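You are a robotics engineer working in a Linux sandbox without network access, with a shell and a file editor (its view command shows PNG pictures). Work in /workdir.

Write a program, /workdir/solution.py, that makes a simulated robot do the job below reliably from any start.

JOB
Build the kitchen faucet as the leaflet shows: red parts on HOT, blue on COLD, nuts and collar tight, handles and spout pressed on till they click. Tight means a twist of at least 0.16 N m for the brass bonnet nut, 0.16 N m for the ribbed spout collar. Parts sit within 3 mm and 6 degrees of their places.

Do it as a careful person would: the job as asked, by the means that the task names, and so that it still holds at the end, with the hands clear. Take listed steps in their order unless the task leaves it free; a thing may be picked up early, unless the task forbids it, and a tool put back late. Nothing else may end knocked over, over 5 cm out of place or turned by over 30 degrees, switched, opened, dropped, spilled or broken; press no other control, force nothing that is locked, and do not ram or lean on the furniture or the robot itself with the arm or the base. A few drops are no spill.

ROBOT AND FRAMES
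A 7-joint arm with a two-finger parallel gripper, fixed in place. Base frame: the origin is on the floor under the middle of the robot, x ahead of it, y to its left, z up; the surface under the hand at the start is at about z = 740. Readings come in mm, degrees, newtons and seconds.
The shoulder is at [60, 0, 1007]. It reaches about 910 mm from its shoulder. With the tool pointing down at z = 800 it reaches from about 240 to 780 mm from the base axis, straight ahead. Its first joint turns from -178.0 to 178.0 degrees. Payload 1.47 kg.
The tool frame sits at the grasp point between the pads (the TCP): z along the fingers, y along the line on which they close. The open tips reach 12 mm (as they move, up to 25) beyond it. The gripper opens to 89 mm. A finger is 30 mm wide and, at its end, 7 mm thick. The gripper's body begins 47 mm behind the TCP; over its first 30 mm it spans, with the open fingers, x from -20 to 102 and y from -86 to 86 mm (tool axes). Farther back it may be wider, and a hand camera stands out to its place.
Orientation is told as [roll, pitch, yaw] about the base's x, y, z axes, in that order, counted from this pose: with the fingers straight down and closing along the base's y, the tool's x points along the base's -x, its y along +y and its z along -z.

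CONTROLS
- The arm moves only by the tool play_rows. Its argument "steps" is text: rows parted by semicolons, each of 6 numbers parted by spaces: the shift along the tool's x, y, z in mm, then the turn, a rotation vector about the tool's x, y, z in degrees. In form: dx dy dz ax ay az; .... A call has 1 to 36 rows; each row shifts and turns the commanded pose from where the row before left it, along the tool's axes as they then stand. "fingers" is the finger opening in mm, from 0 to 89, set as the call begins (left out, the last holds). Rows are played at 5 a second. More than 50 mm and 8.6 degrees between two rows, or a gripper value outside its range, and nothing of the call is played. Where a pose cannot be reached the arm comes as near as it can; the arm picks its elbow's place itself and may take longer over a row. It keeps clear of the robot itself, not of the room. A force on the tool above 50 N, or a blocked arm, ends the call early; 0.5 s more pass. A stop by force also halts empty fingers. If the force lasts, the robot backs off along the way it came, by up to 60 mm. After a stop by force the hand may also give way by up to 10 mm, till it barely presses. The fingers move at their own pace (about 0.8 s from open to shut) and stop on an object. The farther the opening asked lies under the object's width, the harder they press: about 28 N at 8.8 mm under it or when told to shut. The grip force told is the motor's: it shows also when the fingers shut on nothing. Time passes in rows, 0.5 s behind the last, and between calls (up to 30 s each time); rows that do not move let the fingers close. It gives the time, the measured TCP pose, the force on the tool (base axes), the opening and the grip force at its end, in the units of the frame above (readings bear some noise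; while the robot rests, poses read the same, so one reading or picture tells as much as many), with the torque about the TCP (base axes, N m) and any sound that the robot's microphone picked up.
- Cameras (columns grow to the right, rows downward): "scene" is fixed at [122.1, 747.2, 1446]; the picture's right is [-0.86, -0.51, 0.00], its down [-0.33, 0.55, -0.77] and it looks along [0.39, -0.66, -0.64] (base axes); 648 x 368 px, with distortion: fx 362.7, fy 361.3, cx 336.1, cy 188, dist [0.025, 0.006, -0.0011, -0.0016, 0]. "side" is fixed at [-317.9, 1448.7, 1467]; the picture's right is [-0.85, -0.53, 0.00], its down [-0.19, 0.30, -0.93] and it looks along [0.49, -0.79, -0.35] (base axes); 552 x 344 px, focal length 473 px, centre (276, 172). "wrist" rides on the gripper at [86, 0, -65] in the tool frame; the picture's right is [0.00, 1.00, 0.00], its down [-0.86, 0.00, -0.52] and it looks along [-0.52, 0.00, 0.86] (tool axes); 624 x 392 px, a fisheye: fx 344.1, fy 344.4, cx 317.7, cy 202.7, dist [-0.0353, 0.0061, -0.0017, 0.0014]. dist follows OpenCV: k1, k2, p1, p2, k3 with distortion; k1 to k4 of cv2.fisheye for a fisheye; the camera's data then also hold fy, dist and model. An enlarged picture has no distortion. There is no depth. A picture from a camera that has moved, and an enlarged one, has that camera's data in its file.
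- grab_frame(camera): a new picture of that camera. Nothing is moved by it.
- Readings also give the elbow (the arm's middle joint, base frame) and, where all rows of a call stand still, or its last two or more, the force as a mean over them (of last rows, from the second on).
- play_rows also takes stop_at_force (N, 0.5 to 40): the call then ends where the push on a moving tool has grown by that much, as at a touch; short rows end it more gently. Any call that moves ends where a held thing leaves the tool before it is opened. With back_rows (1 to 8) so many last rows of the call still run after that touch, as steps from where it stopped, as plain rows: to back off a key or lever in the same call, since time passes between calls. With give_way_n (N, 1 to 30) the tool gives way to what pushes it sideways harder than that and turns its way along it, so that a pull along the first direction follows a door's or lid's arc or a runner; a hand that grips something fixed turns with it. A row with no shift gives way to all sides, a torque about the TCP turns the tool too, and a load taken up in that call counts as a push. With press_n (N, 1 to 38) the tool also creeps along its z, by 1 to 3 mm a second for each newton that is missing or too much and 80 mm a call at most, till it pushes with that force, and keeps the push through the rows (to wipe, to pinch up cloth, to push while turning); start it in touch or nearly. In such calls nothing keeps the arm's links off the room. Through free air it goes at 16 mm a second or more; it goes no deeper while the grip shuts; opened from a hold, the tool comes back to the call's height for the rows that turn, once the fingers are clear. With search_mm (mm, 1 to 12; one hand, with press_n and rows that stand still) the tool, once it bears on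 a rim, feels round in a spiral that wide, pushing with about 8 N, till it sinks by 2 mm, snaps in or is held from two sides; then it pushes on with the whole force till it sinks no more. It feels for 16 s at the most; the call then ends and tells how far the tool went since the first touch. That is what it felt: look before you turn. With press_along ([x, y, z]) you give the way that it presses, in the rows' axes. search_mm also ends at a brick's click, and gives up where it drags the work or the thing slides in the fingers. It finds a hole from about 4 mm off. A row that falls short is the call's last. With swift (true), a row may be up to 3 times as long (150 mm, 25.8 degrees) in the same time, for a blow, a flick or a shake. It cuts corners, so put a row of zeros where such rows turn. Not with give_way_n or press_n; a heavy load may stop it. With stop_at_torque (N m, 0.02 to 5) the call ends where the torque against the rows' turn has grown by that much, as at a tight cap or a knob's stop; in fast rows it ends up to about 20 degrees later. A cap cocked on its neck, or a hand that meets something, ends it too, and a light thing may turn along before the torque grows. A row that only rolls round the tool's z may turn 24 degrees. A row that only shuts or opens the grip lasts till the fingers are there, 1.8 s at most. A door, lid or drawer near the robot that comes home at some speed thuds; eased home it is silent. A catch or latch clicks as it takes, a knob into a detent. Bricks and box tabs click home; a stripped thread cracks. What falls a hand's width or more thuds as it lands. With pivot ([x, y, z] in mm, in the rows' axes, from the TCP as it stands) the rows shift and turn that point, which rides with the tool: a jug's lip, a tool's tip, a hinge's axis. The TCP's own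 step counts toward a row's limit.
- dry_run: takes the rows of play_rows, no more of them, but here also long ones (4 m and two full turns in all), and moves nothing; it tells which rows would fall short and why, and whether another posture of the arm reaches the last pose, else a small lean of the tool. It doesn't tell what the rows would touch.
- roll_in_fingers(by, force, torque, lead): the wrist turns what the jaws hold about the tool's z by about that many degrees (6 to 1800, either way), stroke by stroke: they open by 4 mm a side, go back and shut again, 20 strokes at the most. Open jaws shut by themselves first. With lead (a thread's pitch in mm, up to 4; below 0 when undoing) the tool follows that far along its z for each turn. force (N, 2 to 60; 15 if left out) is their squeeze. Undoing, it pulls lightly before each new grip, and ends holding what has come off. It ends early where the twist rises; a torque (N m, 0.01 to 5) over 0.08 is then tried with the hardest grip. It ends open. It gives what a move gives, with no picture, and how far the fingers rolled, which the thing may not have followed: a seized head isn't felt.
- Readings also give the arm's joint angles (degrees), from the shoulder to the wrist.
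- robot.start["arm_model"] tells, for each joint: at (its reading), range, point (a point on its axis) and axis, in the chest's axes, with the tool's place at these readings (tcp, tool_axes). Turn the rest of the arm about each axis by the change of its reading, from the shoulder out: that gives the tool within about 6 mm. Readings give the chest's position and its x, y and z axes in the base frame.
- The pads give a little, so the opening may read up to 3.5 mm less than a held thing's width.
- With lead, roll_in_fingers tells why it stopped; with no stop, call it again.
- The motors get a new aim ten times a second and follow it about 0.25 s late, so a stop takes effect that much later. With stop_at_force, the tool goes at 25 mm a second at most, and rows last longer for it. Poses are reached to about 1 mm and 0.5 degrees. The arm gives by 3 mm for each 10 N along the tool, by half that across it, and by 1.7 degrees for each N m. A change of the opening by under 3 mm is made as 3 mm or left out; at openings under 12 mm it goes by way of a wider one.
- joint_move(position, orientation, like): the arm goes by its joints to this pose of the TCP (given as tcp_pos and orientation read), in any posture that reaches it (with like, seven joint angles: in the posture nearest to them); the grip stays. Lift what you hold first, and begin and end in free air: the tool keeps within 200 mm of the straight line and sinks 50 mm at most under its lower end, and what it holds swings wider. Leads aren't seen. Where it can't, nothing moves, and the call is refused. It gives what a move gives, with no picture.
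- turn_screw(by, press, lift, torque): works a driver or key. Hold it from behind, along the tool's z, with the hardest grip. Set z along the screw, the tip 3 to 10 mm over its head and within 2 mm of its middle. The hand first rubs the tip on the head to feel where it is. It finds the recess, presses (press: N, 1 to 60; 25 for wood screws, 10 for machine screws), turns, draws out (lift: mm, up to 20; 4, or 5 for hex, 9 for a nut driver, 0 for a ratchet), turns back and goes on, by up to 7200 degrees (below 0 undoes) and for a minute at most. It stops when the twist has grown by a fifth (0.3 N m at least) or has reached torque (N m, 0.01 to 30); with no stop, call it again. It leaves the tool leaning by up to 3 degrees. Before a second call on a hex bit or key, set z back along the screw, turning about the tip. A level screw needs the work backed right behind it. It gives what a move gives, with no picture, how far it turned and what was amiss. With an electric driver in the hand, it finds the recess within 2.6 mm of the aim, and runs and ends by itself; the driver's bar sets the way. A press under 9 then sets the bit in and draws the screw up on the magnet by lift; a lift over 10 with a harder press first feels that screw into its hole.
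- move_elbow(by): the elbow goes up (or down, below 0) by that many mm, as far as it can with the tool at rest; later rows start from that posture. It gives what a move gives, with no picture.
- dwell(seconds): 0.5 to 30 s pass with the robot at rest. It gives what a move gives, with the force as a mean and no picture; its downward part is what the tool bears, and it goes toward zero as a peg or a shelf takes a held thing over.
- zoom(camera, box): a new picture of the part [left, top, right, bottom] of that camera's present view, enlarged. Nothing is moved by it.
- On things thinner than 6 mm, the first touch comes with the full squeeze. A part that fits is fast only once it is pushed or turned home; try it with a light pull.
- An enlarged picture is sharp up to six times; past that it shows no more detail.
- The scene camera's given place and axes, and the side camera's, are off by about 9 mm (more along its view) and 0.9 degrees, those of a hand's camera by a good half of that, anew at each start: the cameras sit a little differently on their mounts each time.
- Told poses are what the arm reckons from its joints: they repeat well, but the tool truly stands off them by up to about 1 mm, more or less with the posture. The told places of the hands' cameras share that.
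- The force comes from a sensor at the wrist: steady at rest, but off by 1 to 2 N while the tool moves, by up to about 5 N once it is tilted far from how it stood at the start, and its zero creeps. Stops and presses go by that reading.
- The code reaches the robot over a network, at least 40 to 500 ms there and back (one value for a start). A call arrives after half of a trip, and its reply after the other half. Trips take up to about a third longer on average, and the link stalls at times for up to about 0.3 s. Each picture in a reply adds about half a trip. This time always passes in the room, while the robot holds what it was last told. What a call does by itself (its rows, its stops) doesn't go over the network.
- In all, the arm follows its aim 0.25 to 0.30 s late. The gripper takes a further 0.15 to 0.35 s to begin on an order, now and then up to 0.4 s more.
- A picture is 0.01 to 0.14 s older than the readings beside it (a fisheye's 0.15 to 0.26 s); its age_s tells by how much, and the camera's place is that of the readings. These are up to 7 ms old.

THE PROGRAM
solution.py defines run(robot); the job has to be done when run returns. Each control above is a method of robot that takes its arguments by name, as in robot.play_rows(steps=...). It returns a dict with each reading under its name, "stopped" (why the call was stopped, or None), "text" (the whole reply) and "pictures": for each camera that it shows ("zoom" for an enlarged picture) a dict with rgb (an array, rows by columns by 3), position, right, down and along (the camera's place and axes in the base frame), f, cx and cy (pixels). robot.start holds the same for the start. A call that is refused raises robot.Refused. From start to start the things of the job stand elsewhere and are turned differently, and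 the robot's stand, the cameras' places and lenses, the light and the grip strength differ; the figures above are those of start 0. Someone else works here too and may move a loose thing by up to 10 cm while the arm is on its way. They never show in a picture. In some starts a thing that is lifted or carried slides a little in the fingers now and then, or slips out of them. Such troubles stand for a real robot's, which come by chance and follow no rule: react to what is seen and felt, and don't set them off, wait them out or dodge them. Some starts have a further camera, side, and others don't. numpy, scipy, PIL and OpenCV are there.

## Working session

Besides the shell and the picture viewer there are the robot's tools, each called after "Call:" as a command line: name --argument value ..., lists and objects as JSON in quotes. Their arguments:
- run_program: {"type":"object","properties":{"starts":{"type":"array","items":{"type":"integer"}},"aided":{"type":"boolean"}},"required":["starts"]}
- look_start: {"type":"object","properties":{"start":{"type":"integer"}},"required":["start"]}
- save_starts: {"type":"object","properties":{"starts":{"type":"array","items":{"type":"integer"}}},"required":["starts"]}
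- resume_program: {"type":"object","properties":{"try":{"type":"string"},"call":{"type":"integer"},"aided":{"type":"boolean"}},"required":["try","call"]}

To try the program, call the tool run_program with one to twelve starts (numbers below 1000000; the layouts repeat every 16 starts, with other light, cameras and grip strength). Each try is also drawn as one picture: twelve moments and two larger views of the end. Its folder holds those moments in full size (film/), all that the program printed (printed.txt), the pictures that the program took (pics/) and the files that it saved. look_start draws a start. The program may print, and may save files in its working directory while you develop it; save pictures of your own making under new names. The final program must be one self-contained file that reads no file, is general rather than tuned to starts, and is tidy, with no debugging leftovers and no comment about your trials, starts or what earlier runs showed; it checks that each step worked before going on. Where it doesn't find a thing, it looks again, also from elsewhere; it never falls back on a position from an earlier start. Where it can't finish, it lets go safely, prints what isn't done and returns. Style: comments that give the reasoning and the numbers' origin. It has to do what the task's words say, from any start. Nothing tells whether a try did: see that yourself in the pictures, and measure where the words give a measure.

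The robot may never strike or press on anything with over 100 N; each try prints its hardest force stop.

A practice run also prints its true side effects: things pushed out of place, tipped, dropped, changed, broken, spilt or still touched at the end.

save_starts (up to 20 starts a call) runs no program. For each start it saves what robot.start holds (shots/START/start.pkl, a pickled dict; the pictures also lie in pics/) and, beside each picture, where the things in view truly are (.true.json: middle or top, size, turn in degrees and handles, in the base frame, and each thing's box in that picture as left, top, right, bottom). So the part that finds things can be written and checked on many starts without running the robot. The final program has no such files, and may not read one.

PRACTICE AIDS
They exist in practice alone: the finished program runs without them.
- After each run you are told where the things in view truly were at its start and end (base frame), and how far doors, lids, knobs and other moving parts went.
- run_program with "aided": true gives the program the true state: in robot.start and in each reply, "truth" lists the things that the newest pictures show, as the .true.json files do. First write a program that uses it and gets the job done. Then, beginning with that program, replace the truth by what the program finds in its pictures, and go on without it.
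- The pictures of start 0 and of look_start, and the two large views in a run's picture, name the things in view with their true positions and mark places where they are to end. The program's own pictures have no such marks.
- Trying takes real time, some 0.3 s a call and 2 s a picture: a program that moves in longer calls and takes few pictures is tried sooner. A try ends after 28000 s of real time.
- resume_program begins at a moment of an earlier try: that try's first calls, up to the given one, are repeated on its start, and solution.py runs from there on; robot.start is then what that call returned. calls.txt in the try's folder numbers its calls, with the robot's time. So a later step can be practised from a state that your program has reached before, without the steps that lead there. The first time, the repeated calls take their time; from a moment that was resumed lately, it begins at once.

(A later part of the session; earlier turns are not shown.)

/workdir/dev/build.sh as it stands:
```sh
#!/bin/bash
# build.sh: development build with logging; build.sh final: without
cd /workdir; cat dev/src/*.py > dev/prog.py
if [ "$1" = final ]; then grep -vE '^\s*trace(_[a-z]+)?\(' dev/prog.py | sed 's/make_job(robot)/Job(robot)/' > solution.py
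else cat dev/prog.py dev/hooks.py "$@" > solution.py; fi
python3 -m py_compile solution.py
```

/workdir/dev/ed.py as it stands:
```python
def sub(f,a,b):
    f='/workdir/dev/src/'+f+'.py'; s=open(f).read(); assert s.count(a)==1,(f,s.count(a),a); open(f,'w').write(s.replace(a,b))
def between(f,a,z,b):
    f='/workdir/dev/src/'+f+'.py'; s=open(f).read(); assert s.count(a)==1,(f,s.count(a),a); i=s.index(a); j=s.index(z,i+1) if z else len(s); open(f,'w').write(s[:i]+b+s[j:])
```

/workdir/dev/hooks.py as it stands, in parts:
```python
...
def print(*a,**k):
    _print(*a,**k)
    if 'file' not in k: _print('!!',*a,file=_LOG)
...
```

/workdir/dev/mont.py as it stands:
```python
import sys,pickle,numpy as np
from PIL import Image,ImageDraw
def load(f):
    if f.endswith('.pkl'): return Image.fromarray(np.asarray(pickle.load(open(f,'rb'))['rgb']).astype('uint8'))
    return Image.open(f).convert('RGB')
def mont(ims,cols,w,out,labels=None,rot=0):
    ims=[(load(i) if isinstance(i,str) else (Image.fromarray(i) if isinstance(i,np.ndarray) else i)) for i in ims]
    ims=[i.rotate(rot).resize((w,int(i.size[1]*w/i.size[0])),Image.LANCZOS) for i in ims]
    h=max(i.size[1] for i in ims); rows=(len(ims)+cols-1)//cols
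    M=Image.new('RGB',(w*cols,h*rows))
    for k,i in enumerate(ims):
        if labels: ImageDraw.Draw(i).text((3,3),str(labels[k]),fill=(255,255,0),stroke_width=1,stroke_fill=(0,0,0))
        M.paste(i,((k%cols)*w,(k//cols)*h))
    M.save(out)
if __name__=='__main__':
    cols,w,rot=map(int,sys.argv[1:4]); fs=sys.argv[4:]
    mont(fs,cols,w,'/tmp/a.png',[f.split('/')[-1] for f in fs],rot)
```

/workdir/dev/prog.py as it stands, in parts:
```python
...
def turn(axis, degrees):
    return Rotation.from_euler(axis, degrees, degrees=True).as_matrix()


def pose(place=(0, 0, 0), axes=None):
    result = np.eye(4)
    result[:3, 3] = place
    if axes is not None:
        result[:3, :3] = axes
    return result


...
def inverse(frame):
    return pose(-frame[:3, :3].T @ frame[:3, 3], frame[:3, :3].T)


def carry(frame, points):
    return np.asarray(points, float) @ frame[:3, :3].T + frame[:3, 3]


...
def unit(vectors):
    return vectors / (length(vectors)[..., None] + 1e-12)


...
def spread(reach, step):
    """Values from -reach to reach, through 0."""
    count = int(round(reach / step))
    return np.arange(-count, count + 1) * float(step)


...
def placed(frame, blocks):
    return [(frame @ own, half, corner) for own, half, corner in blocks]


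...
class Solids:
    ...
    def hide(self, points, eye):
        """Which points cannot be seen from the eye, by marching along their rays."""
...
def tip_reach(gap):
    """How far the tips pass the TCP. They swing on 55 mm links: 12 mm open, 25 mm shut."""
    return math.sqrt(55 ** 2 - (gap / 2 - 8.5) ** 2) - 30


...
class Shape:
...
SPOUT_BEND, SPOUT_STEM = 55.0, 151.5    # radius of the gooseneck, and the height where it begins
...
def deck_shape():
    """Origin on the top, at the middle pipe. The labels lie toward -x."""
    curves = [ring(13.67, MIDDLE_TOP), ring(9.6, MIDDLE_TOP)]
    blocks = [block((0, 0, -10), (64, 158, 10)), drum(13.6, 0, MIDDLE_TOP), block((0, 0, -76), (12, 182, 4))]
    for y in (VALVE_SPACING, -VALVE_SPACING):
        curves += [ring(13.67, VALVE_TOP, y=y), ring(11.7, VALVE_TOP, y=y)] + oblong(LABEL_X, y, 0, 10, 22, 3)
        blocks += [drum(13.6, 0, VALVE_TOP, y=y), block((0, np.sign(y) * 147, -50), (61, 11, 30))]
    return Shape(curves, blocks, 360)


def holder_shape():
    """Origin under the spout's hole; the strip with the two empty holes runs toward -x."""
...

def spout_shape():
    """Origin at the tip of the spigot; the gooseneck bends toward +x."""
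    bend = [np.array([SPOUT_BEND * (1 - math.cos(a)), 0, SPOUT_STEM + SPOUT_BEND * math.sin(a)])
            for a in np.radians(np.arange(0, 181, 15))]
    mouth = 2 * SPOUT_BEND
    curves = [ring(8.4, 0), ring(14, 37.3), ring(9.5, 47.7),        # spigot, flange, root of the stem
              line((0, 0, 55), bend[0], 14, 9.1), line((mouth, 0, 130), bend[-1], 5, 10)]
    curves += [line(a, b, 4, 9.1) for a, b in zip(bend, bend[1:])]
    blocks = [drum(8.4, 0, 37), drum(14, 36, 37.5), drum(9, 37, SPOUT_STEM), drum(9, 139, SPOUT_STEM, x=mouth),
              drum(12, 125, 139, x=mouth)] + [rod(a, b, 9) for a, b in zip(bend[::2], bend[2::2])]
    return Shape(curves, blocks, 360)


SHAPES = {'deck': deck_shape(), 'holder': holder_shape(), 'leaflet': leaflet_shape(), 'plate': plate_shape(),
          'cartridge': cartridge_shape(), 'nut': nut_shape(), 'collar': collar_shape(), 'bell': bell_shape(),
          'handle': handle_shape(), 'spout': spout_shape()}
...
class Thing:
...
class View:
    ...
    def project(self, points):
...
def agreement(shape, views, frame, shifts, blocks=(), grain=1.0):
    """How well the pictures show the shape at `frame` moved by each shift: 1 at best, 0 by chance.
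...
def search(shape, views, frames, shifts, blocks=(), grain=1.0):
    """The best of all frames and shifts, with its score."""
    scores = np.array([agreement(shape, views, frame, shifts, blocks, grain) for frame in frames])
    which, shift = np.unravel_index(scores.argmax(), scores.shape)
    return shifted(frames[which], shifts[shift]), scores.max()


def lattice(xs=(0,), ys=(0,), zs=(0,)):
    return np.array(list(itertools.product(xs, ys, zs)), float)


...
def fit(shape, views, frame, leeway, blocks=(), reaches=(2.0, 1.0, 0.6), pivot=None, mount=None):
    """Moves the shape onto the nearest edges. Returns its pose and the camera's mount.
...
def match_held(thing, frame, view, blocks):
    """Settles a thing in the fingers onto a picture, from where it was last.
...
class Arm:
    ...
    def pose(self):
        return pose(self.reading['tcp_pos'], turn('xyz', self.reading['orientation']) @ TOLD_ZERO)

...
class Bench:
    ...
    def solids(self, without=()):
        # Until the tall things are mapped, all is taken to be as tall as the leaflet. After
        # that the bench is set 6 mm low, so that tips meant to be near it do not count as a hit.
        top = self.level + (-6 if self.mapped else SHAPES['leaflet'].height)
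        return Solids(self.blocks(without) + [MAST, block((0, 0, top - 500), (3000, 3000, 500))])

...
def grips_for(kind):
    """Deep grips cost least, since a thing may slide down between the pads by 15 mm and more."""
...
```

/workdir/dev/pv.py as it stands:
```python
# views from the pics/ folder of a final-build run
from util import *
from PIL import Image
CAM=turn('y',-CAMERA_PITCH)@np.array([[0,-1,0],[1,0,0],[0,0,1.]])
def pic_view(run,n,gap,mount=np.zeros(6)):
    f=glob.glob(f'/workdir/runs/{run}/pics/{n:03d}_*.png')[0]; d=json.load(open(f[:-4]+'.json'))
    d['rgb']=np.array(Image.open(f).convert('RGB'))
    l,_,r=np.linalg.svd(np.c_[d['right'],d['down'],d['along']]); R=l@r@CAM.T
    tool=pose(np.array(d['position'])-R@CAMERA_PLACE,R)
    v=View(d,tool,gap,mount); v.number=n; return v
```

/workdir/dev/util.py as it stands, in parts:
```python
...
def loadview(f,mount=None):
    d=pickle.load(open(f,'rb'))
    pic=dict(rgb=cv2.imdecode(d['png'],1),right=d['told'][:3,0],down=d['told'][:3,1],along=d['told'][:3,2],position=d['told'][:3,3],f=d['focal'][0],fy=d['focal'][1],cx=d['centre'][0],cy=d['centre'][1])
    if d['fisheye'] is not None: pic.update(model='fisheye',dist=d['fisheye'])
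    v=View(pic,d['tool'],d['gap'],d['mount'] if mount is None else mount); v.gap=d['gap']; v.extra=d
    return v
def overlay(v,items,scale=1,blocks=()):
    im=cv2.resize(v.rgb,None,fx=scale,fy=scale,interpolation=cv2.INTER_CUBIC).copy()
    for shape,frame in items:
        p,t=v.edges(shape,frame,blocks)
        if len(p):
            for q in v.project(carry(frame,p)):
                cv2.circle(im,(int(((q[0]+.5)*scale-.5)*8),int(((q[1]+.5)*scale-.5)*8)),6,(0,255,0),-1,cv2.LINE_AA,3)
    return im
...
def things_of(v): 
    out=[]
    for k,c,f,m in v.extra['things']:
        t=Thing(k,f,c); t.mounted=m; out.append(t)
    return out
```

```bash
cd /workdir/dev && cat > x.py <<'E'
from pv import *
run='044_start100'; deck,mount=pickle.load(open('/tmp/m100.pkl','rb'))
t=Thing('spout'); sh=t.shape
g=[g for g in grips_for('spout') if g.cost==0][0]; 
V={n:pic_view(run,n,16,mount) for n in (682,687,694,718,723,731,735,760)}
hold=min((inverse(g.hold) for g in grips_for('spout') if g.cost==0),key=lambda h:-h[0,3]); print(hold)
import prog; prog.trace_found=lambda v,f:setattr(v,'found',f)
blocks=placed(deck,SHAPES['deck'].blocks)
ims=[]
for n,v in V.items():
    was=v.tool@hold; fr=match_held(t,was,v,blocks)
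    pads=v.tool@pose((0,0,tip_reach(v.gap)-10))
    print(n,[(round(float(s),2),(inverse(pads)@f@inverse(was)@pads)[:3,3].round(1).tolist(),round(Rotation.from_matrix((inverse(pads)@f@inverse(was)@pads)[:3,:3]).as_rotvec(degrees=True)[1],1)) for s,f in v.found])
    if n==682: hold=inverse(v.tool)@fr
    slides=lattice(spread(6,1),(0,),np.arange(-6,20,1.))@pads[:3,:3].T
    print('   ',[ (int(a),round(float(search(sh,[v],[pads@pose(axes=turn('y',a))@inverse(pads)@was],slides,blocks)[1]),2)) for a in spread(48,6)])
    if n in(682,687,694): ims+=[overlay(v,[(sh,f)]) for s,f in v.found]
mont(ims,3,500,'/tmp/a.png')
E
python3 x.py
```

```text
[[ -1.     0.     0.    36.  ]
 [  0.     1.     0.    -0.  ]
 [  0.     0.    -1.   202.11]
 [  0.     0.     0.     1.  ]]
682 [(0.41, [-0.9, -0.1, 1.0], np.float64(0.1)), (0.36, [-1.0, -0.1, 1.0], np.float64(0.1))]
    [(-48, 0.26), (-42, 0.14), (-36, 0.13), (-30, 0.25), (-24, 0.22), (-18, 0.36), (-12, 0.36), (-6, 0.37), (0, 0.43), (6, 0.39), (12, 0.22), (18, 0.17), (24, 0.24), (30, 0.17), (36, 0.19), (42, 0.18), (48, 0.19)]
687 [(0.37, [-0.6, -0.0, -1.9], np.float64(0.4)), (0.41, [-1.4, 0.3, -4.6], np.float64(1.9))]
    [(-48, 0.19), (-42, 0.16), (-36, 0.16), (-30, 0.22), (-24, 0.25), (-18, 0.37), (-12, 0.36), (-6, 0.43), (0, 0.4), (6, 0.44), (12, 0.22), (18, 0.11), (24, 0.24), (30, 0.16), (36, 0.18), (42, 0.19), (48, 0.15)]
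694 [(0.27, [1.8, 0.1, -0.4], np.float64(-0.8)), (0.4, [0.8, 0.3, -3.2], np.float64(-2.0))]
    [(-48, 0.19), (-42, 0.24), (-36, 0.17), (-30, 0.23), (-24, 0.24), (-18, 0.31), (-12, 0.27), (-6, 0.34), (0, 0.4), (6, 0.22), (12, 0.15), (18, 0.12), (24, 0.1), (30, 0.07), (36, 0.09), (42, 0.1), (48, 0.1)]
718 [(0.27, [2.1, 0.1, -0.1], np.float64(-0.9)), (0.35, [-0.4, 0.2, -4.5], np.float64(-1.6))]
    [(-48, 0.19), (-42, 0.22), (-36, 0.18), (-30, 0.24), (-24, 0.23), (-18, 0.3), (-12, 0.26), (-6, 0.34), (0, 0.4), (6, 0.21), (12, 0.16), (18, 0.13), (24, 0.09), (30, 0.07), (36, 0.1), (42, 0.11), (48, 0.09)]
723 [(0.29, [1.2, 0.1, -1.5], np.float64(-0.5)), (0.35, [0.7, 0.2, -3.4], np.float64(-2.0))]
    [(-48, 0.2), (-42, 0.24), (-36, 0.18), (-30, 0.24), (-24, 0.24), (-18, 0.3), (-12, 0.26), (-6, 0.35), (0, 0.41), (6, 0.26), (12, 0.18), (18, 0.12), (24, 0.11), (30, 0.07), (36, 0.11), (42, 0.1), (48, 0.08)]
731 [(0.31, [-0.2, -0.0, -1.3], np.float64(0.0)), (0.35, [-4.0, -0.5, -0.5], np.float64(-0.7))]
    [(-48, 0.16), (-42, 0.17), (-36, 0.28), (-30, 0.27), (-24, 0.28), (-18, 0.39), (-12, 0.3), (-6, 0.38), (0, 0.41), (6, 0.3), (12, 0.36), (18, 0.27), (24, 0.2), (30, 0.11), (36, 0.1), (42, 0.09), (48, 0.08)]
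735 [(0.27, [-0.5, -0.1, -1.3], np.float64(0.3)), (0.36, [-3.3, 0.2, 5.1], np.float64(-17.4))]
    [(-48, 0.16), (-42, 0.18), (-36, 0.3), (-30, 0.28), (-24, 0.28), (-18, 0.41), (-12, 0.31), (-6, 0.38), (0, 0.39), (6, 0.28), (12, 0.31), (18, 0.22), (24, 0.18), (30, 0.11), (36, 0.08), (42, 0.07), (48, 0.08)]
760 [(0.29, [1.3, -0.0, 1.3], np.float64(-0.8)), (0.34, [-5.7, 0.1, -3.6], np.float64(2.6))]
    [(-48, 0.21), (-42, 0.27), (-36, 0.23), (-30, 0.31), (-24, 0.33), (-18, 0.42), (-12, 0.36), (-6, 0.37), (0, 0.46), (6, 0.3), (12, 0.33), (18, 0.25), (24, 0.25), (30, 0.21), (36, 0.21), (42, 0.2), (48, 0.19)]
```

View /tmp/a.png

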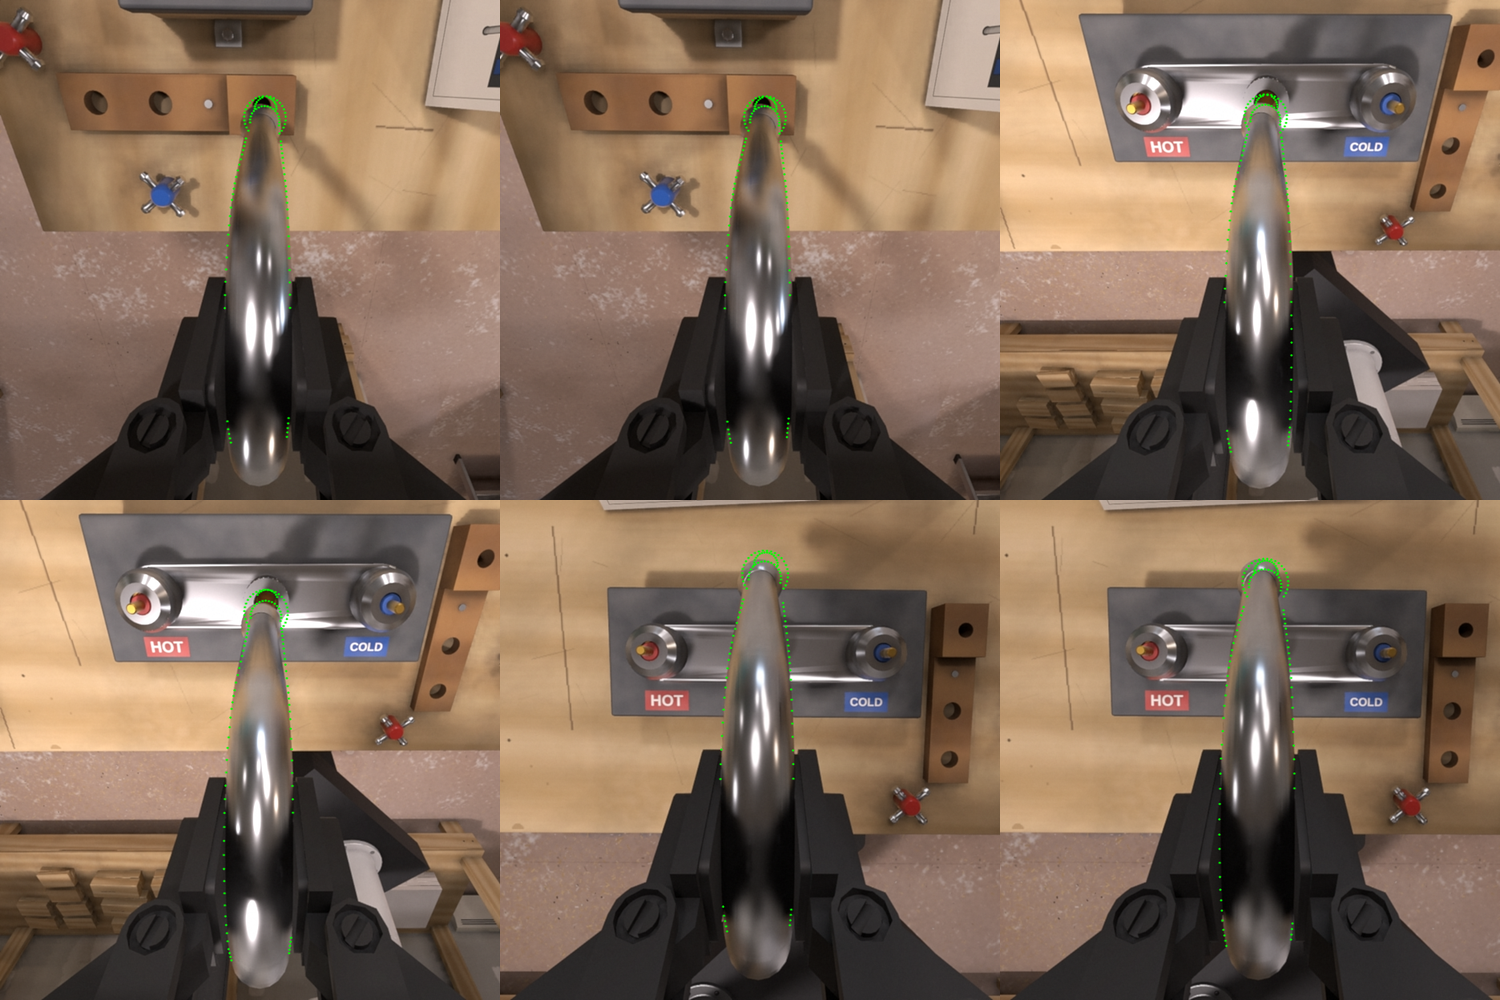

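```bash
cd /workdir && for d in runs/037_* runs/041_*; do grep -B1 -h '^foot spout' $d/log.txt | tr '\n' ' ' | cut -c1-150 | sed "s/^/$(basename $d) /"; echo; done | grep foot; echo; grep -h 'weight' runs/041_*/log.txt | head -8; echo; grep -h 'in hand' runs/03[4-9]_*/log.txt runs/041_*/log.txt | grep -v spout | python3 -c "
import sys,re,numpy as np
for l in sys.stdin:
    g=re.findall(r'\[([^\]]*)\]',l); m=np.array(g[-2].split(),float); r=np.array(g[-1].split(),float)
    if abs(m[2])>4 or abs(r[1])>4: print(l.split('[')[0].strip(),m,r)
" | head -40
```

```text
037_start66       p [-0.2  0.4  9.3] [-1.6  0.   6.2] 0.1 foot spout 0 9.3 
037_start68       p [-0.  -0.1  8.8] [-0.8  0.1  6.3] 0.2 foot spout 0 8.9 
037_start69       p [-0.2 -0.1 10.8] [-0.4  0.3  6.3] 0.2 foot spout 0 10.9 
037_start74       p [-0.1  0.1  6.6] [0.2 0.4 5.2] 0.1 foot spout 0 6.7 
037_start83       p [-0.1 -0.3  8.8] [-0.6  0.1  5.9] 0.1 foot spout 0 8.8 
037_start94       p [0.1 0.3 8.8] [-0.9  0.2  5.5] 0.2 foot spout 0 8.9 
041_start80       p [ 0.5 -0.3  9.6] [-1.3 -0.1  5.2] 0.2 foot spout 0 9.6 
041_start81       p [ 0.1 -0.1  8.9] [-1.3  0.5  5.2] 0.3 foot spout 0 9.1 
041_start85       p [ 0.7 -0.2  8.8] [-0.4  0.4  6.2] 0.2 foot spout 0 8.7 
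041_start86       p [ 0.2 -0.3  8.7] [-1.3 -0.1  6.1] 0.1 foot spout 0 8.7 
041_start87       p [-0.8 -0.1  9.3] [-0.4  0.5  5.2] 0.2 foot spout 0 9.5 
041_start88       p [-0.4 -0.2 10.1] [-0.7  0.6  5.1] 0.2 foot spout 0 10.2 
041_start89       p [-0.5 -0.2  8.3] [-0.3  0.1  5.2] 0.3 foot spout 0 8.5 
041_start91       p [-0.2  0.2  9.1] [-1.  -0.7  6.3] 0.2 foot spout 0 9.2 
041_start93       p [-0.4 -0.   8.7] [-1.2  0.1  6. ] 0.1 foot spout 0 8.7 
041_start95       p [-0.7  0.7  9.3] [-0.4  0.4  5.3] 0.3 foot spout 0 9.5 

  weight [ 0.47 -0.28 -2.69] [40.24 69.85  1.5 ] tcp [ 36.75   0.07 199.81]
  weight [ 0.08 -0.3  -2.4 ] [40.34  9.93 -8.59] tcp [ 37.69  -0.12 201.18]
  weight [ 0.24  0.22 -3.  ] [-42.56  28.19   9.67] tcp [ 38.29   0.   200.73]
  weight [-0.25 -0.15 -2.5 ] [  6.76 -35.41   0.23] tcp [ 37.83   0.14 200.3 ]
  weight [ 0.23 -0.18 -2.1 ] [50.8  59.55 -8.59] tcp [ 37.75  -0.52 200.17]
  weight [-0.05 -0.2  -2.3 ] [28.27 13.94 10.33] tcp [ 38.93  -0.37 199.34]
  weight [ 0.03 -0.01 -2.7 ] [-7.17  7.11  9.91] tcp [ 38.39   0.1  202.06]
  weight [ 0.56  0.1  -2.67] [ 0.36 70.    0.14] tcp [ 33.98  -0.   199.36]

in hand red handle 98 2.2 [-1.74  0.5  -0.05] [ 0.   24.11  0.  ]
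in hand nut 60 1.7 [ 1.17 -1.09  2.17] [-2.78 -7.8   2.88]
in hand nut 61 1.64 [-0.51  0.18 -1.01] [ 1.39  7.64 -1.44]
in hand nut 58 1.43 [-0.33 -0.01  4.08] [-0.05  0.12  2.  ]
in hand blue cartridge 45 2.9 [ 4.09 -0.08 16.45] [-0.   -0.11 -0.  ]
in hand red handle 94 1.42 [0.47 0.18 0.77] [-0.    7.24  0.  ]
in hand nut 60 1.28 [-0.11  0.17  5.04] [-0.02 -0.16  2.  ]
in hand red handle 100 3.03 [-0.4  -0.06 14.2 ] [ 0.   -0.33  0.  ]
in hand blue handle 110 2.79 [-2.11  0.04  4.94] [-0.    0.22 -0.  ]
in hand red cartridge 36 1.97 [-3.36 -0.19  3.32] [-0.   13.76  0.  ]
in hand red cartridge 37 2.16 [ 3.48  0.29 -2.07] [-0.   -6.37  0.  ]
in hand collar 62 1.29 [-2.   -0.16 14.47] [-0.   -0.23 -0.  ]
in hand bell 75 1.29 [-0.17  0.12  4.53] [ 0.    0.04 -0.  ]
in hand bell 31 1.56 [ 0.35 -0.14  6.35] [-0.   -1.66 -0.  ]
in hand collar 63 1.18 [0.42 0.08 3.65] [ 0.   24.22 -0.  ]
in hand nut 87 1.47 [-5.23 -1.26  5.82] [-0.   -7.11  0.  ]
in hand nut 70 1.48 [-3.89 -1.44  1.12] [-1.3  19.31  1.53]
in hand nut 79 1.4 [-6.72 -1.44  6.33] [-1.57 -3.05  1.24]
in hand nut 87 1.4 [-1.54  0.95 -2.13] [ 2.34 29.22 -3.3 ]
in hand nut 102 1.39 [-3.5  1.5  1.2] [ 1.37 14.06 -1.47]
in hand nut 109 1.36 [-2.6   0.42  0.65] [ 1.31 10.9  -1.51]
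in hand nut 114 1.4 [-6.13 -1.09  6.84] [  0.   -11.85   0.  ]
in hand nut 72 1.57 [-3.51 -0.47  1.15] [-1.35 15.37  1.48]
in hand red handle 92 2.39 [-1.86 -0.14  0.01] [ 0.42 24.25  1.97]
in hand collar 73 1.18 [-0.85 -0.03 13.89] [ 0.   -0.25 -0.  ]
```

```bash
cd /workdir/dev && cat > /tmp/e4.py <<'E'
import sys; sys.path.insert(0,'/workdir/dev')
from ed import *
sub('30_shapes',"def spout_shape():",'''class Gooseneck(Shape):
    def edges(self, eye, toppled):
        """Seen along the plane of its bend, the outline has round ends. Little else tells how it leans in that plane."""
        centre = np.array([SPOUT_BEND, 0, SPOUT_STEM])
        x, y, z = eye - centre
        # For each angle round the tube, the two places along the bend where its skin faces square to the eye.
        around, side = lattice(np.radians(spread(60, 6)), (1, -1))[:, :2].T
        cosine = (SPOUT_BEND + (9.1 - y * np.sin(around)) / np.cos(around)) / math.hypot(x, z)
        along = math.atan2(z, x) + side * np.arccos(np.clip(cosine, -1, 1))
        out = np.c_[np.cos(along), 0 * along, np.sin(along)]
        normals = out * np.cos(around)[:, None] + np.outer(np.sin(around), (0, 1, 0))
        points = centre + SPOUT_BEND * out + 9.1 * normals
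        seen = (np.abs(cosine) < 1) & (out[:, 2] > 0) & ~self.solids.hide(points, eye)
        ends = points[seen], unit(np.cross(normals, eye - points))[seen]
        return [np.vstack(both) for both in zip(super().edges(eye, toppled), ends)]


def spout_shape():''')
sub('30_shapes',"    return Shape(curves, blocks, 360)\n\n\nSHAPES","    return Gooseneck(curves, blocks, 360)\n\n\nSHAPES")
E
python3 /tmp/e4.py && ./build.sh && python3 x.py
```

```text
[[ -1.     0.     0.    36.  ]
 [  0.     1.     0.    -0.  ]
 [  0.     0.    -1.   202.11]
 [  0.     0.     0.     1.  ]]
682 [(0.36, [-0.9, -0.1, 0.1], np.float64(0.1)), (0.42, [-1.4, -0.1, -1.0], np.float64(0.2))]
    [(-48, 0.25), (-42, 0.12), (-36, 0.07), (-30, 0.18), (-24, 0.17), (-18, 0.35), (-12, 0.35), (-6, 0.42), (0, 0.49), (6, 0.45), (12, 0.26), (18, 0.17), (24, 0.24), (30, 0.22), (36, 0.24), (42, 0.23), (48, 0.24)]
687 [(0.49, [0.3, 0.0, -0.1], np.float64(-0.0)), (0.44, [-1.0, -0.0, -0.7], np.float64(1.7))]
    [(-48, 0.21), (-42, 0.19), (-36, 0.17), (-30, 0.3), (-24, 0.34), (-18, 0.35), (-12, 0.35), (-6, 0.46), (0, 0.45), (6, 0.48), (12, 0.32), (18, 0.09), (24, 0.18), (30, 0.13), (36, 0.17), (42, 0.18), (48, 0.17)]
694 [(0.33, [1.2, 0.1, -0.2], np.float64(-0.4)), (0.37, [2.4, 0.2, 0.7], np.float64(-2.7))]
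    [(-48, 0.22), (-42, 0.27), (-36, 0.19), (-30, 0.21), (-24, 0.24), (-18, 0.31), (-12, 0.25), (-6, 0.35), (0, 0.34), (6, 0.25), (12, 0.24), (18, 0.14), (24, 0.04), (30, 0.05), (36, 0.13), (42, 0.13), (48, 0.18)]
718 [(0.36, [1.2, 0.1, -0.2], np.float64(-0.4)), (0.39, [2.6, 0.2, 0.7], np.float64(-2.8))]
    [(-48, 0.23), (-42, 0.25), (-36, 0.19), (-30, 0.23), (-24, 0.24), (-18, 0.3), (-12, 0.26), (-6, 0.36), (0, 0.36), (6, 0.25), (12, 0.24), (18, 0.15), (24, 0.04), (30, 0.05), (36, 0.14), (42, 0.15), (48, 0.2)]
723 [(0.38, [1.1, 0.2, -0.1], np.float64(-0.5)), (0.36, [2.6, 0.1, 0.7], np.float64(-2.9))]
    [(-48, 0.22), (-42, 0.26), (-36, 0.2), (-30, 0.22), (-24, 0.24), (-18, 0.3), (-12, 0.25), (-6, 0.33), (0, 0.34), (6, 0.26), (12, 0.22), (18, 0.13), (24, 0.05), (30, 0.04), (36, 0.14), (42, 0.16), (48, 0.19)]
731 [(0.43, [0.5, 0.0, -0.0], np.float64(-0.2)), (0.38, [-3.1, -0.4, 1.8], np.float64(-1.0))]
    [(-48, 0.16), (-42, 0.2), (-36, 0.33), (-30, 0.32), (-24, 0.34), (-18, 0.38), (-12, 0.31), (-6, 0.41), (0, 0.41), (6, 0.33), (12, 0.31), (18, 0.22), (24, 0.12), (30, 0.13), (36, 0.16), (42, 0.18), (48, 0.17)]
735 [(0.36, [0.3, -0.0, -0.1], np.float64(-0.0)), (0.29, [-3.2, 0.1, 8.1], np.float64(-17.7))]
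    [(-48, 0.17), (-42, 0.21), (-36, 0.33), (-30, 0.31), (-24, 0.32), (-18, 0.4), (-12, 0.31), (-6, 0.39), (0, 0.39), (6, 0.27), (12, 0.28), (18, 0.2), (24, 0.11), (30, 0.12), (36, 0.14), (42, 0.17), (48, 0.19)]
760 [(0.42, [0.7, 0.1, -0.1], np.float64(-0.4)), (0.32, [7.0, 0.4, 8.2], np.float64(-21.5))]
    [(-48, 0.27), (-42, 0.27), (-36, 0.25), (-30, 0.35), (-24, 0.41), (-18, 0.41), (-12, 0.37), (-6, 0.38), (0, 0.44), (6, 0.31), (12, 0.39), (18, 0.35), (24, 0.3), (30, 0.27), (36, 0.3), (42, 0.33), (48, 0.35)]
```

View /tmp/a.png

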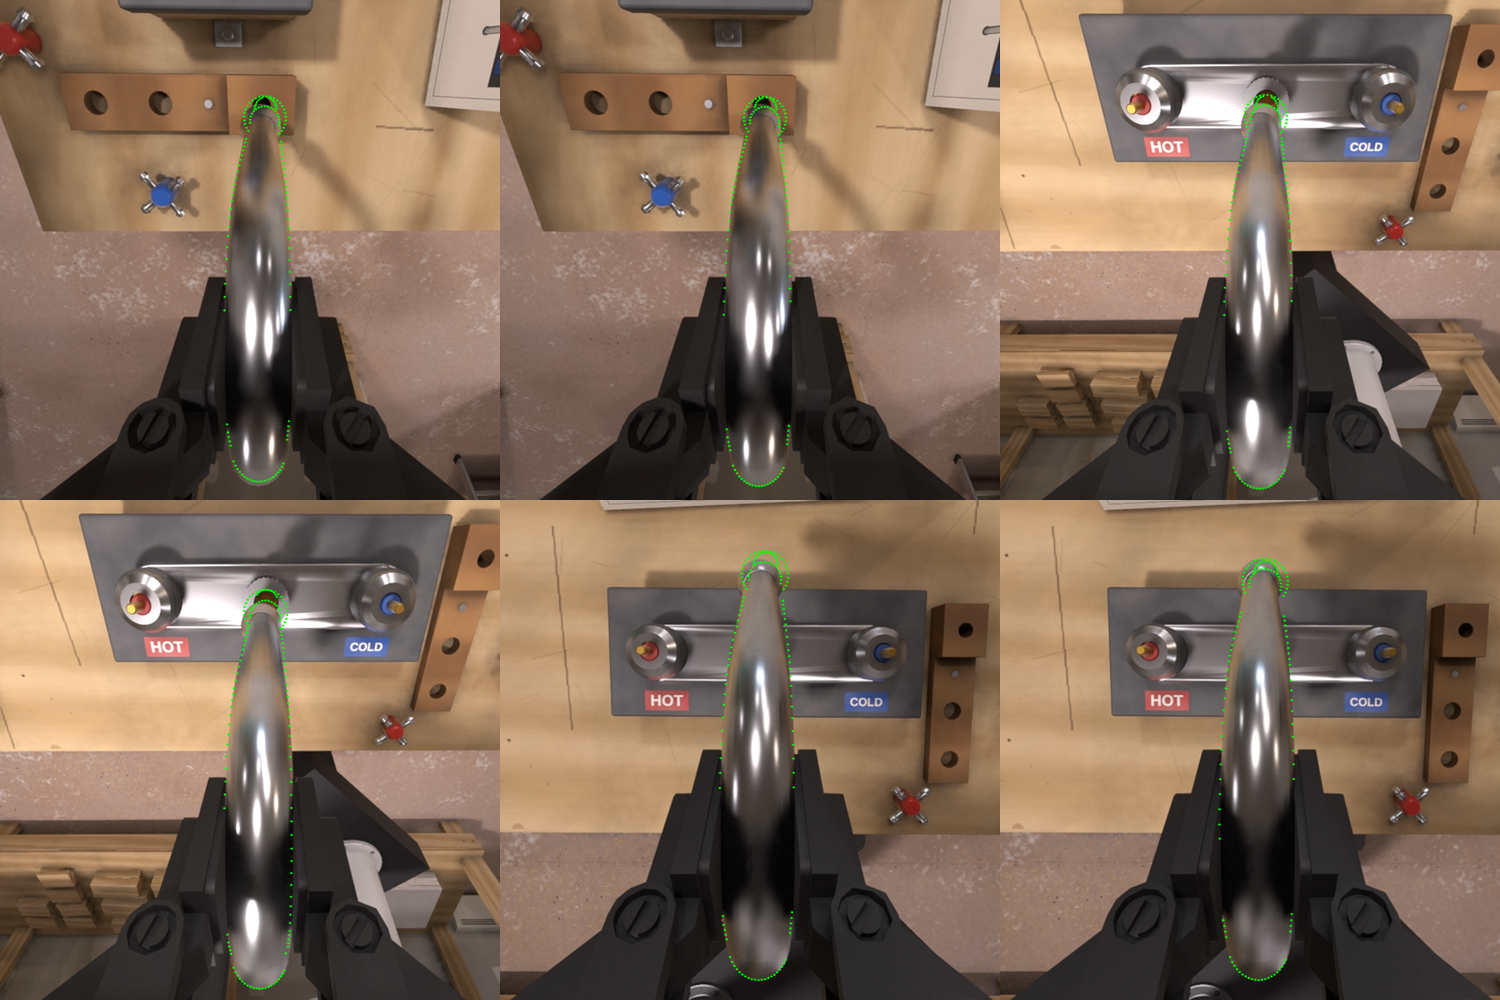

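```bash
cd /workdir && python3 - <<'E'
import json,glob,os,numpy as np,pickle
np.set_printoptions(precision=2,suppress=True)
for s in sorted(int(os.path.basename(d)) for d in glob.glob('shots/*')):
    st=pickle.load(open(f'shots/{s}/start.pkl','rb')); p=st['pictures']['scene']
    print(s,np.array(p['position']),np.array(p['along']),round(p['f']),p['rgb'].shape,'side' in st['pictures'])
E
for s in 101 103 109 111; do ls runs/044_start$s/film | tr '\n' ' '; grep -c . runs/044_start$s/calls.txt; done
```

```text
0 [ 122.1  747.2 1446. ] [ 0.39 -0.66 -0.64] 363 (368, 648, 3) True
1 [ 241.1 -577.7 1521.2] [ 0.17  0.68 -0.71] 424 (368, 648, 3) True
2 [-248.3  623.6 1671.3] [ 0.53 -0.24 -0.81] 440 (368, 648, 3) True
3 [ 680.7  238.7 1665.7] [-0.18 -0.55 -0.81] 455 (368, 648, 3) True
4 [ 682.5 -211.3 1464.7] [-0.44  0.61 -0.66] 429 (368, 648, 3) True
5 [ 555.  -458.5 1451. ] [-0.24  0.77 -0.6 ] 420 (368, 648, 3) True
6 [-756.7  490.2 1639. ] [ 0.81  0.03 -0.59] 502 (368, 648, 3) True
7 [   7.5 -515.6 1428.3] [ 0.53  0.52 -0.67] 413 (368, 648, 3) True
8 [-273.9  407.4 1506. ] [ 0.7  -0.07 -0.71] 446 (368, 648, 3) True
9 [-442.7  747.8 1835.3] [ 0.61 -0.26 -0.75] 502 (368, 648, 3) True
10 [  14.2  576.1 1439.6] [ 0.55 -0.47 -0.69] 398 (368, 648, 3) True
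11 [ 512.5  851.9 1542.2] [-0.12 -0.63 -0.77] 400 (368, 648, 3) True
12 [-308.1  642.4 1506.2] [ 0.65 -0.23 -0.73] 421 (368, 648, 3) True
13 [ -14.8  898.8 1756.6] [ 0.44 -0.6  -0.67] 502 (368, 648, 3) True
14 [ 705.6 -312.  1390.6] [-0.28  0.75 -0.6 ] 414 (368, 648, 3) True
15 [ 334.9 -705.6 1489.4] [ 0.2   0.68 -0.71] 373 (368, 648, 3) True
16 [ 204.1  676.  1558.5] [ 0.25 -0.58 -0.78] 382 (368, 648, 3) True
19 [ 633.9  640.8 1788.6] [-0.1  -0.71 -0.69] 502 (368, 648, 3) True
26 [  29.1  480.8 1527.1] [ 0.52 -0.36 -0.77] 398 (368, 648, 3) True
35 [-767.1 -645.7 2041.8] [ 0.71  0.2  -0.68] 502 (368, 648, 3) True
1003 [ 336.3  924.2 1445.1] [ 0.09 -0.76 -0.64] 428 (368, 648, 3) True
500019 [ -53.9 -578.5 1671.2] [ 0.51  0.27 -0.82] 383 (368, 648, 3) True
00_0s.png 01_39s.png 02_72s.png 03_147s.png 04_206s.png 05_287s.png 06_356s.png 07_490s.png 08_671s.png 09_827s.png 10_968s.png 11_1124s.png 838
00_0s.png 01_36s.png 02_74s.png 03_160s.png 04_228s.png 05_318s.png 06_439s.png 07_604s.png 08_784s.png 09_969s.png 10_1132s.png 11_1273s.png 859
00_0s.png 01_37s.png 02_74s.png 03_155s.png 04_219s.png 05_303s.png 06_376s.png 07_517s.png 08_708s.png 09_873s.png 10_1023s.png 11_1134s.png 807
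00_0s.png 01_39s.png 02_94s.png 03_183s.png 04_289s.png 05_402s.png 06_618s.png 07_846s.png 08_1042s.png 09_1246s.png 10_1537s.png 11_1780s.png 998
```

```bash
cd /workdir/dev && cat > sp.py <<'E'
from util import *
import prog,re
prog.trace_found=lambda v,f:setattr(v,'found',f)
cases=[]
for f in sorted(glob.glob('../runs/037_*/log.txt')+glob.glob('../runs/04[13]_*/log.txt')):
    ns=[int(m) for m in re.findall(r'in hand spout (\d+)',open(f).read())]
    cases+=[(os.path.dirname(f),n) for n in ns[:2]]
def load(d,n):
    v=loadview(f'{d}/view{n:03d}.pkl'); return v,v.extra['load'][2],[b for t in things_of(v) if t.kind!='spout' for b in t.blocks]
t=Thing('spout'); sh=t.shape
def move(v,f,was):
    pads=v.tool@pose((0,0,tip_reach(v.gap)-10)); m=inverse(pads)@f@inverse(was)@pads
    return np.r_[m[0,3],m[2,3],Rotation.from_matrix(m[:3,:3]).as_rotvec(degrees=True)[1]]
E
cat > x.py <<'E'
from sp import *
import sys
for d,n in cases[int(sys.argv[1])::2]:
    v,hold,blocks=load(d,n); was=v.tool@hold; pads=v.tool@pose((0,0,tip_reach(v.gap)-10))
    slides=lattice(spread(6,1),(0,),np.arange(-6,20,1.))@pads[:3,:3].T
    out=[]
    for angles in (spread(6,1.5),np.arange(-33,-11,3),np.arange(12,34,3)):
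        f=search(sh,[v],[pads@pose(axes=turn('y',a))@inverse(pads)@was for a in angles],slides,blocks)[0]
        f=fit(sh,[v],f,(2,.3,2,0,2,0),blocks,(1.5,.8,.5),pads)[0]; out.append((agreement(sh,[v],f,lattice(),blocks,.4)[0],move(v,f,was),f))
    f0=fit(sh,[v],was,(2,.3,2,0,2,0),blocks,(1.5,.8,.5),pads)[0]
    fr=fit(sh,[v],out[0][2],(2,.3,2,1,2,1),blocks,(1.5,.8,.5),pads)[0]
    print(d[8:],n,round(hold[0,3]),'same %.2f'%agreement(sh,[v],f0,lattice(),blocks,.4)[0],(inverse(was)@f0)[:3,3].round(1),'near %.2f'%out[0][0],(inverse(was)@out[0][2])[:3,3].round(1),'roll %.2f'%agreement(sh,[v],fr,lattice(),blocks,.4)[0],(inverse(was)@fr)[:3,3].round(1),'far %.2f %.2f'%(out[1][0],out[2][0]),flush=True)
E
(python3 x.py 0 > /tmp/o0 & python3 x.py 1 > /tmp/o1; wait); cat /tmp/o0; echo; cat /tmp/o1
```

```text
037_start66 88 37 same 0.61 [ 3.3  0.1 -1.4] near 0.61 [ 3.4  0.1 -1.5] roll 0.63 [ 3.4  0.6 -1.5] far 0.50 0.32
037_start68 78 36 same 0.58 [ 2.9  0.  -1.3] near 0.55 [-4.1 -0.   1.2] roll 0.59 [-4.   0.4  1.2] far 0.49 0.38
037_start69 86 36 same 0.55 [-0.3  0.  -0.8] near 0.55 [-0.1  0.  -0.9] roll 0.63 [ 0.6 -1.2 -1. ] far 0.51 0.38
037_start74 96 89 same 0.61 [ 3.2 -0.1 -3.5] near 0.60 [ 3.  -0.1 -3.5] roll 0.60 [ 3.3 -0.2 -3.6] far 0.24 0.32
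037_start83 86 35 same 0.44 [-0.9  0.2  0.3] near 0.53 [-0.4  0.1 -1.6] roll 0.59 [ 0.5  1.  -2. ] far 0.29 0.35
037_start94 93 71 same 0.44 [-1.  -0.2  0.1] near 0.56 [ 3.9 -0.2 -1.7] roll 0.58 [ 4.1  0.3 -1.8] far 0.41 0.26
041_start80 85 35 same 0.59 [ 2.8 -0.1 -0.9] near 0.62 [ 3.7 -0.1 -1.2] roll 0.66 [ 4.   0.7 -1.2] far 0.51 0.36
041_start81 77 35 same 0.49 [-0.2  0.1  0.5] near 0.55 [-3.2  0.1  1.6] roll 0.57 [-3.   0.6  1.5] far 0.45 0.37
041_start85 88 37 same 0.67 [ 2.4 -0.  -1.4] near 0.67 [ 2.4 -0.  -1.4] roll 0.68 [ 2.3 -0.1 -1.3] far 0.50 0.33
041_start86 82 36 same 0.51 [ 0.5 -0.1  0.5] near 0.62 [ 1.5 -0.1 -1.8] roll 0.62 [ 1.5 -0.1 -1.7] far 0.47 0.34
041_start87 95 36 same 0.39 [0.  0.5 0.7] near 0.44 [ 0.4  0.3 -1.9] roll 0.58 [ 1.1  2.1 -2. ] far 0.42 0.24
041_start88 118 36 same 0.56 [ 2.5  0.3 -1.4] near 0.56 [ 2.6  0.3 -1.4] roll 0.68 [ 2.7  1.2 -1.3] far 0.47 0.31
041_start89 95 36 same 0.56 [ 1.2 -0.1 -1.2] near 0.54 [-4.  -0.1  0.7] roll 0.55 [-3.9 -0.3  0.7] far 0.48 0.22
041_start91 85 36 same 0.54 [-1.5  0.   1. ] near 0.54 [-1.5  0.   1. ] roll 0.55 [-1.5  0.5  1. ] far 0.49 0.35
041_start93 83 35 same 0.67 [ 2.9 -0.  -1.6] near 0.67 [ 2.9 -0.  -1.6] roll 0.71 [ 3.   0.8 -1.7] far 0.55 0.32
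041_start95 83 36 same 0.47 [ 2.4  0.  -0.6] near 0.47 [ 2.5  0.  -0.6] roll 0.64 [ 3.2  1.8 -0.9] far 0.46 0.32
043_start1 185 35 same 0.56 [ 0.7 -0.1 -1.2] near 0.57 [ 0.5 -0.1 -1.5] roll 0.61 [ 0.8  0.2 -1.5] far 0.35 0.24
043_start2 181 37 same 0.52 [ 2.3 -0.1 -0.8] near 0.53 [-4.2 -0.1  1.5] roll 0.57 [-3.8 -0.8  1.3] far 0.48 0.34

037_start66 89 34 same 0.54 [ 1.1 -0.3 -0.9] near 0.66 [ 1.6 -0.3 -2.6] roll 0.67 [ 1.5  0.1 -2.5] far 0.58 0.41
037_start68 79 34 same 0.65 [ 1.  -0.3 -0.4] near 0.65 [ 1.  -0.3 -0.4] roll 0.65 [ 1.  -0.1 -0.4] far 0.55 0.38
037_start69 87 36 same 0.38 [-0.7 -0.2  0.8] near 0.50 [ 6.9 -0.1 -4.3] roll 0.53 [ 6.8 -0.7 -4.3] far 0.18 0.35
037_start74 97 88 same 0.26 [-1.1 -0.1 -0.3] near 0.52 [-8.6 -0.2 -8.5] roll 0.52 [-8.6 -0.2 -8.6] far 0.31 0.43
037_start83 87 36 same 0.52 [ 1.9 -0.1 -0.9] near 0.63 [ 2.3 -0.1 -2.1] roll 0.66 [ 2.2  0.6 -2.1] far 0.32 0.37
037_start94 94 68 same 0.53 [ 0.8  0.  -0.3] near 0.58 [ 1.3  0.  -1.9] roll 0.58 [ 1.5  1.  -2. ] far 0.46 0.29
041_start80 86 33 same 0.62 [ 2.6  0.1 -2.3] near 0.62 [ 2.7  0.1 -2.3] roll 0.67 [ 2.9  1.5 -2.4] far 0.58 0.38
041_start81 78 35 same 0.49 [ 1.1 -0.2 -0.2] near 0.68 [ 4.7 -0.2 -1.4] roll 0.69 [ 4.6 -0.  -1.4] far 0.55 0.44
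041_start85 89 35 same 0.58 [-0.1  0.  -0.3] near 0.68 [ 0.5  0.  -2.3] roll 0.67 [ 0.5  0.2 -2.3] far 0.56 0.36
041_start86 83 36 same 0.51 [ 0.8  0.2 -0.6] near 0.63 [ 1.6  0.1 -2.6] roll 0.65 [ 1.5  0.2 -2.6] far 0.58 0.39
041_start87 96 36 same 0.40 [-3.2 -0.   0.6] near 0.60 [-2.9 -0.1 -6.4] roll 0.64 [-2.6  0.8 -6.5] far 0.21 0.41
041_start88 119 34 same 0.52 [ 0.1  0.  -0.1] near 0.63 [ 0.8 -0.1 -3.3] roll 0.71 [ 1.1  1.  -3.4] far 0.52 0.39
041_start89 96 35 same 0.68 [ 0.6 -0.2 -1.2] near 0.68 [ 0.6 -0.2 -1.3] roll 0.68 [ 0.7 -0.3 -1.3] far 0.54 0.40
041_start91 86 38 same 0.41 [-1.9  0.1  0.3] near 0.63 [ 8.4  0.1 -5.1] roll 0.63 [ 8.4  0.2 -5. ] far 0.31 0.38
041_start93 84 32 same 0.66 [ 0.7  0.  -1.3] near 0.66 [ 0.8  0.  -1.3] roll 0.68 [ 0.8  1.  -1.3] far 0.53 0.40
041_start95 84 34 same 0.46 [ 0.4 -0.  -0.4] near 0.53 [ 0.7  0.  -1.5] roll 0.66 [ 1.   1.9 -1.7] far 0.22 0.39
043_start13 268 36 same 0.49 [ 1.9 -0.2 -0.5] near 0.51 [-2.  -0.2  0.9] roll 0.55 [-1.9 -0.8  0.8] far 0.50 0.21
043_start6 175 35 same 0.63 [ 3.2 -0.4 -0.8] near 0.66 [ 3.8 -0.4 -1.1] roll 0.66 [ 3.8 -0.6 -1.1] far 0.53 0.37
```

```bash
cd /workdir/dev && cat > x.py <<'E'
from sp import *
ims=[]
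for d,n in [cases[i] for i in (2,3,4,5,14,15,20,21,26,27,12,13)]:
    v,hold,blocks=load(d,n); was=v.tool@hold
    f=match_held(t,was,v,blocks); c=v.project(carry(f,(0,0,35))).astype(int); S=4
    for im in (cv2.resize(v.rgb,None,fx=S,fy=S,interpolation=cv2.INTER_CUBIC),):
        ims.append(im[S*(c[1]-40):S*(c[1]+40),S*(c[0]-40):S*(c[0]+40)].copy())
mont(ims,6,260,'/tmp/a.png')
E
python3 x.py
```

```text
(no output)
```

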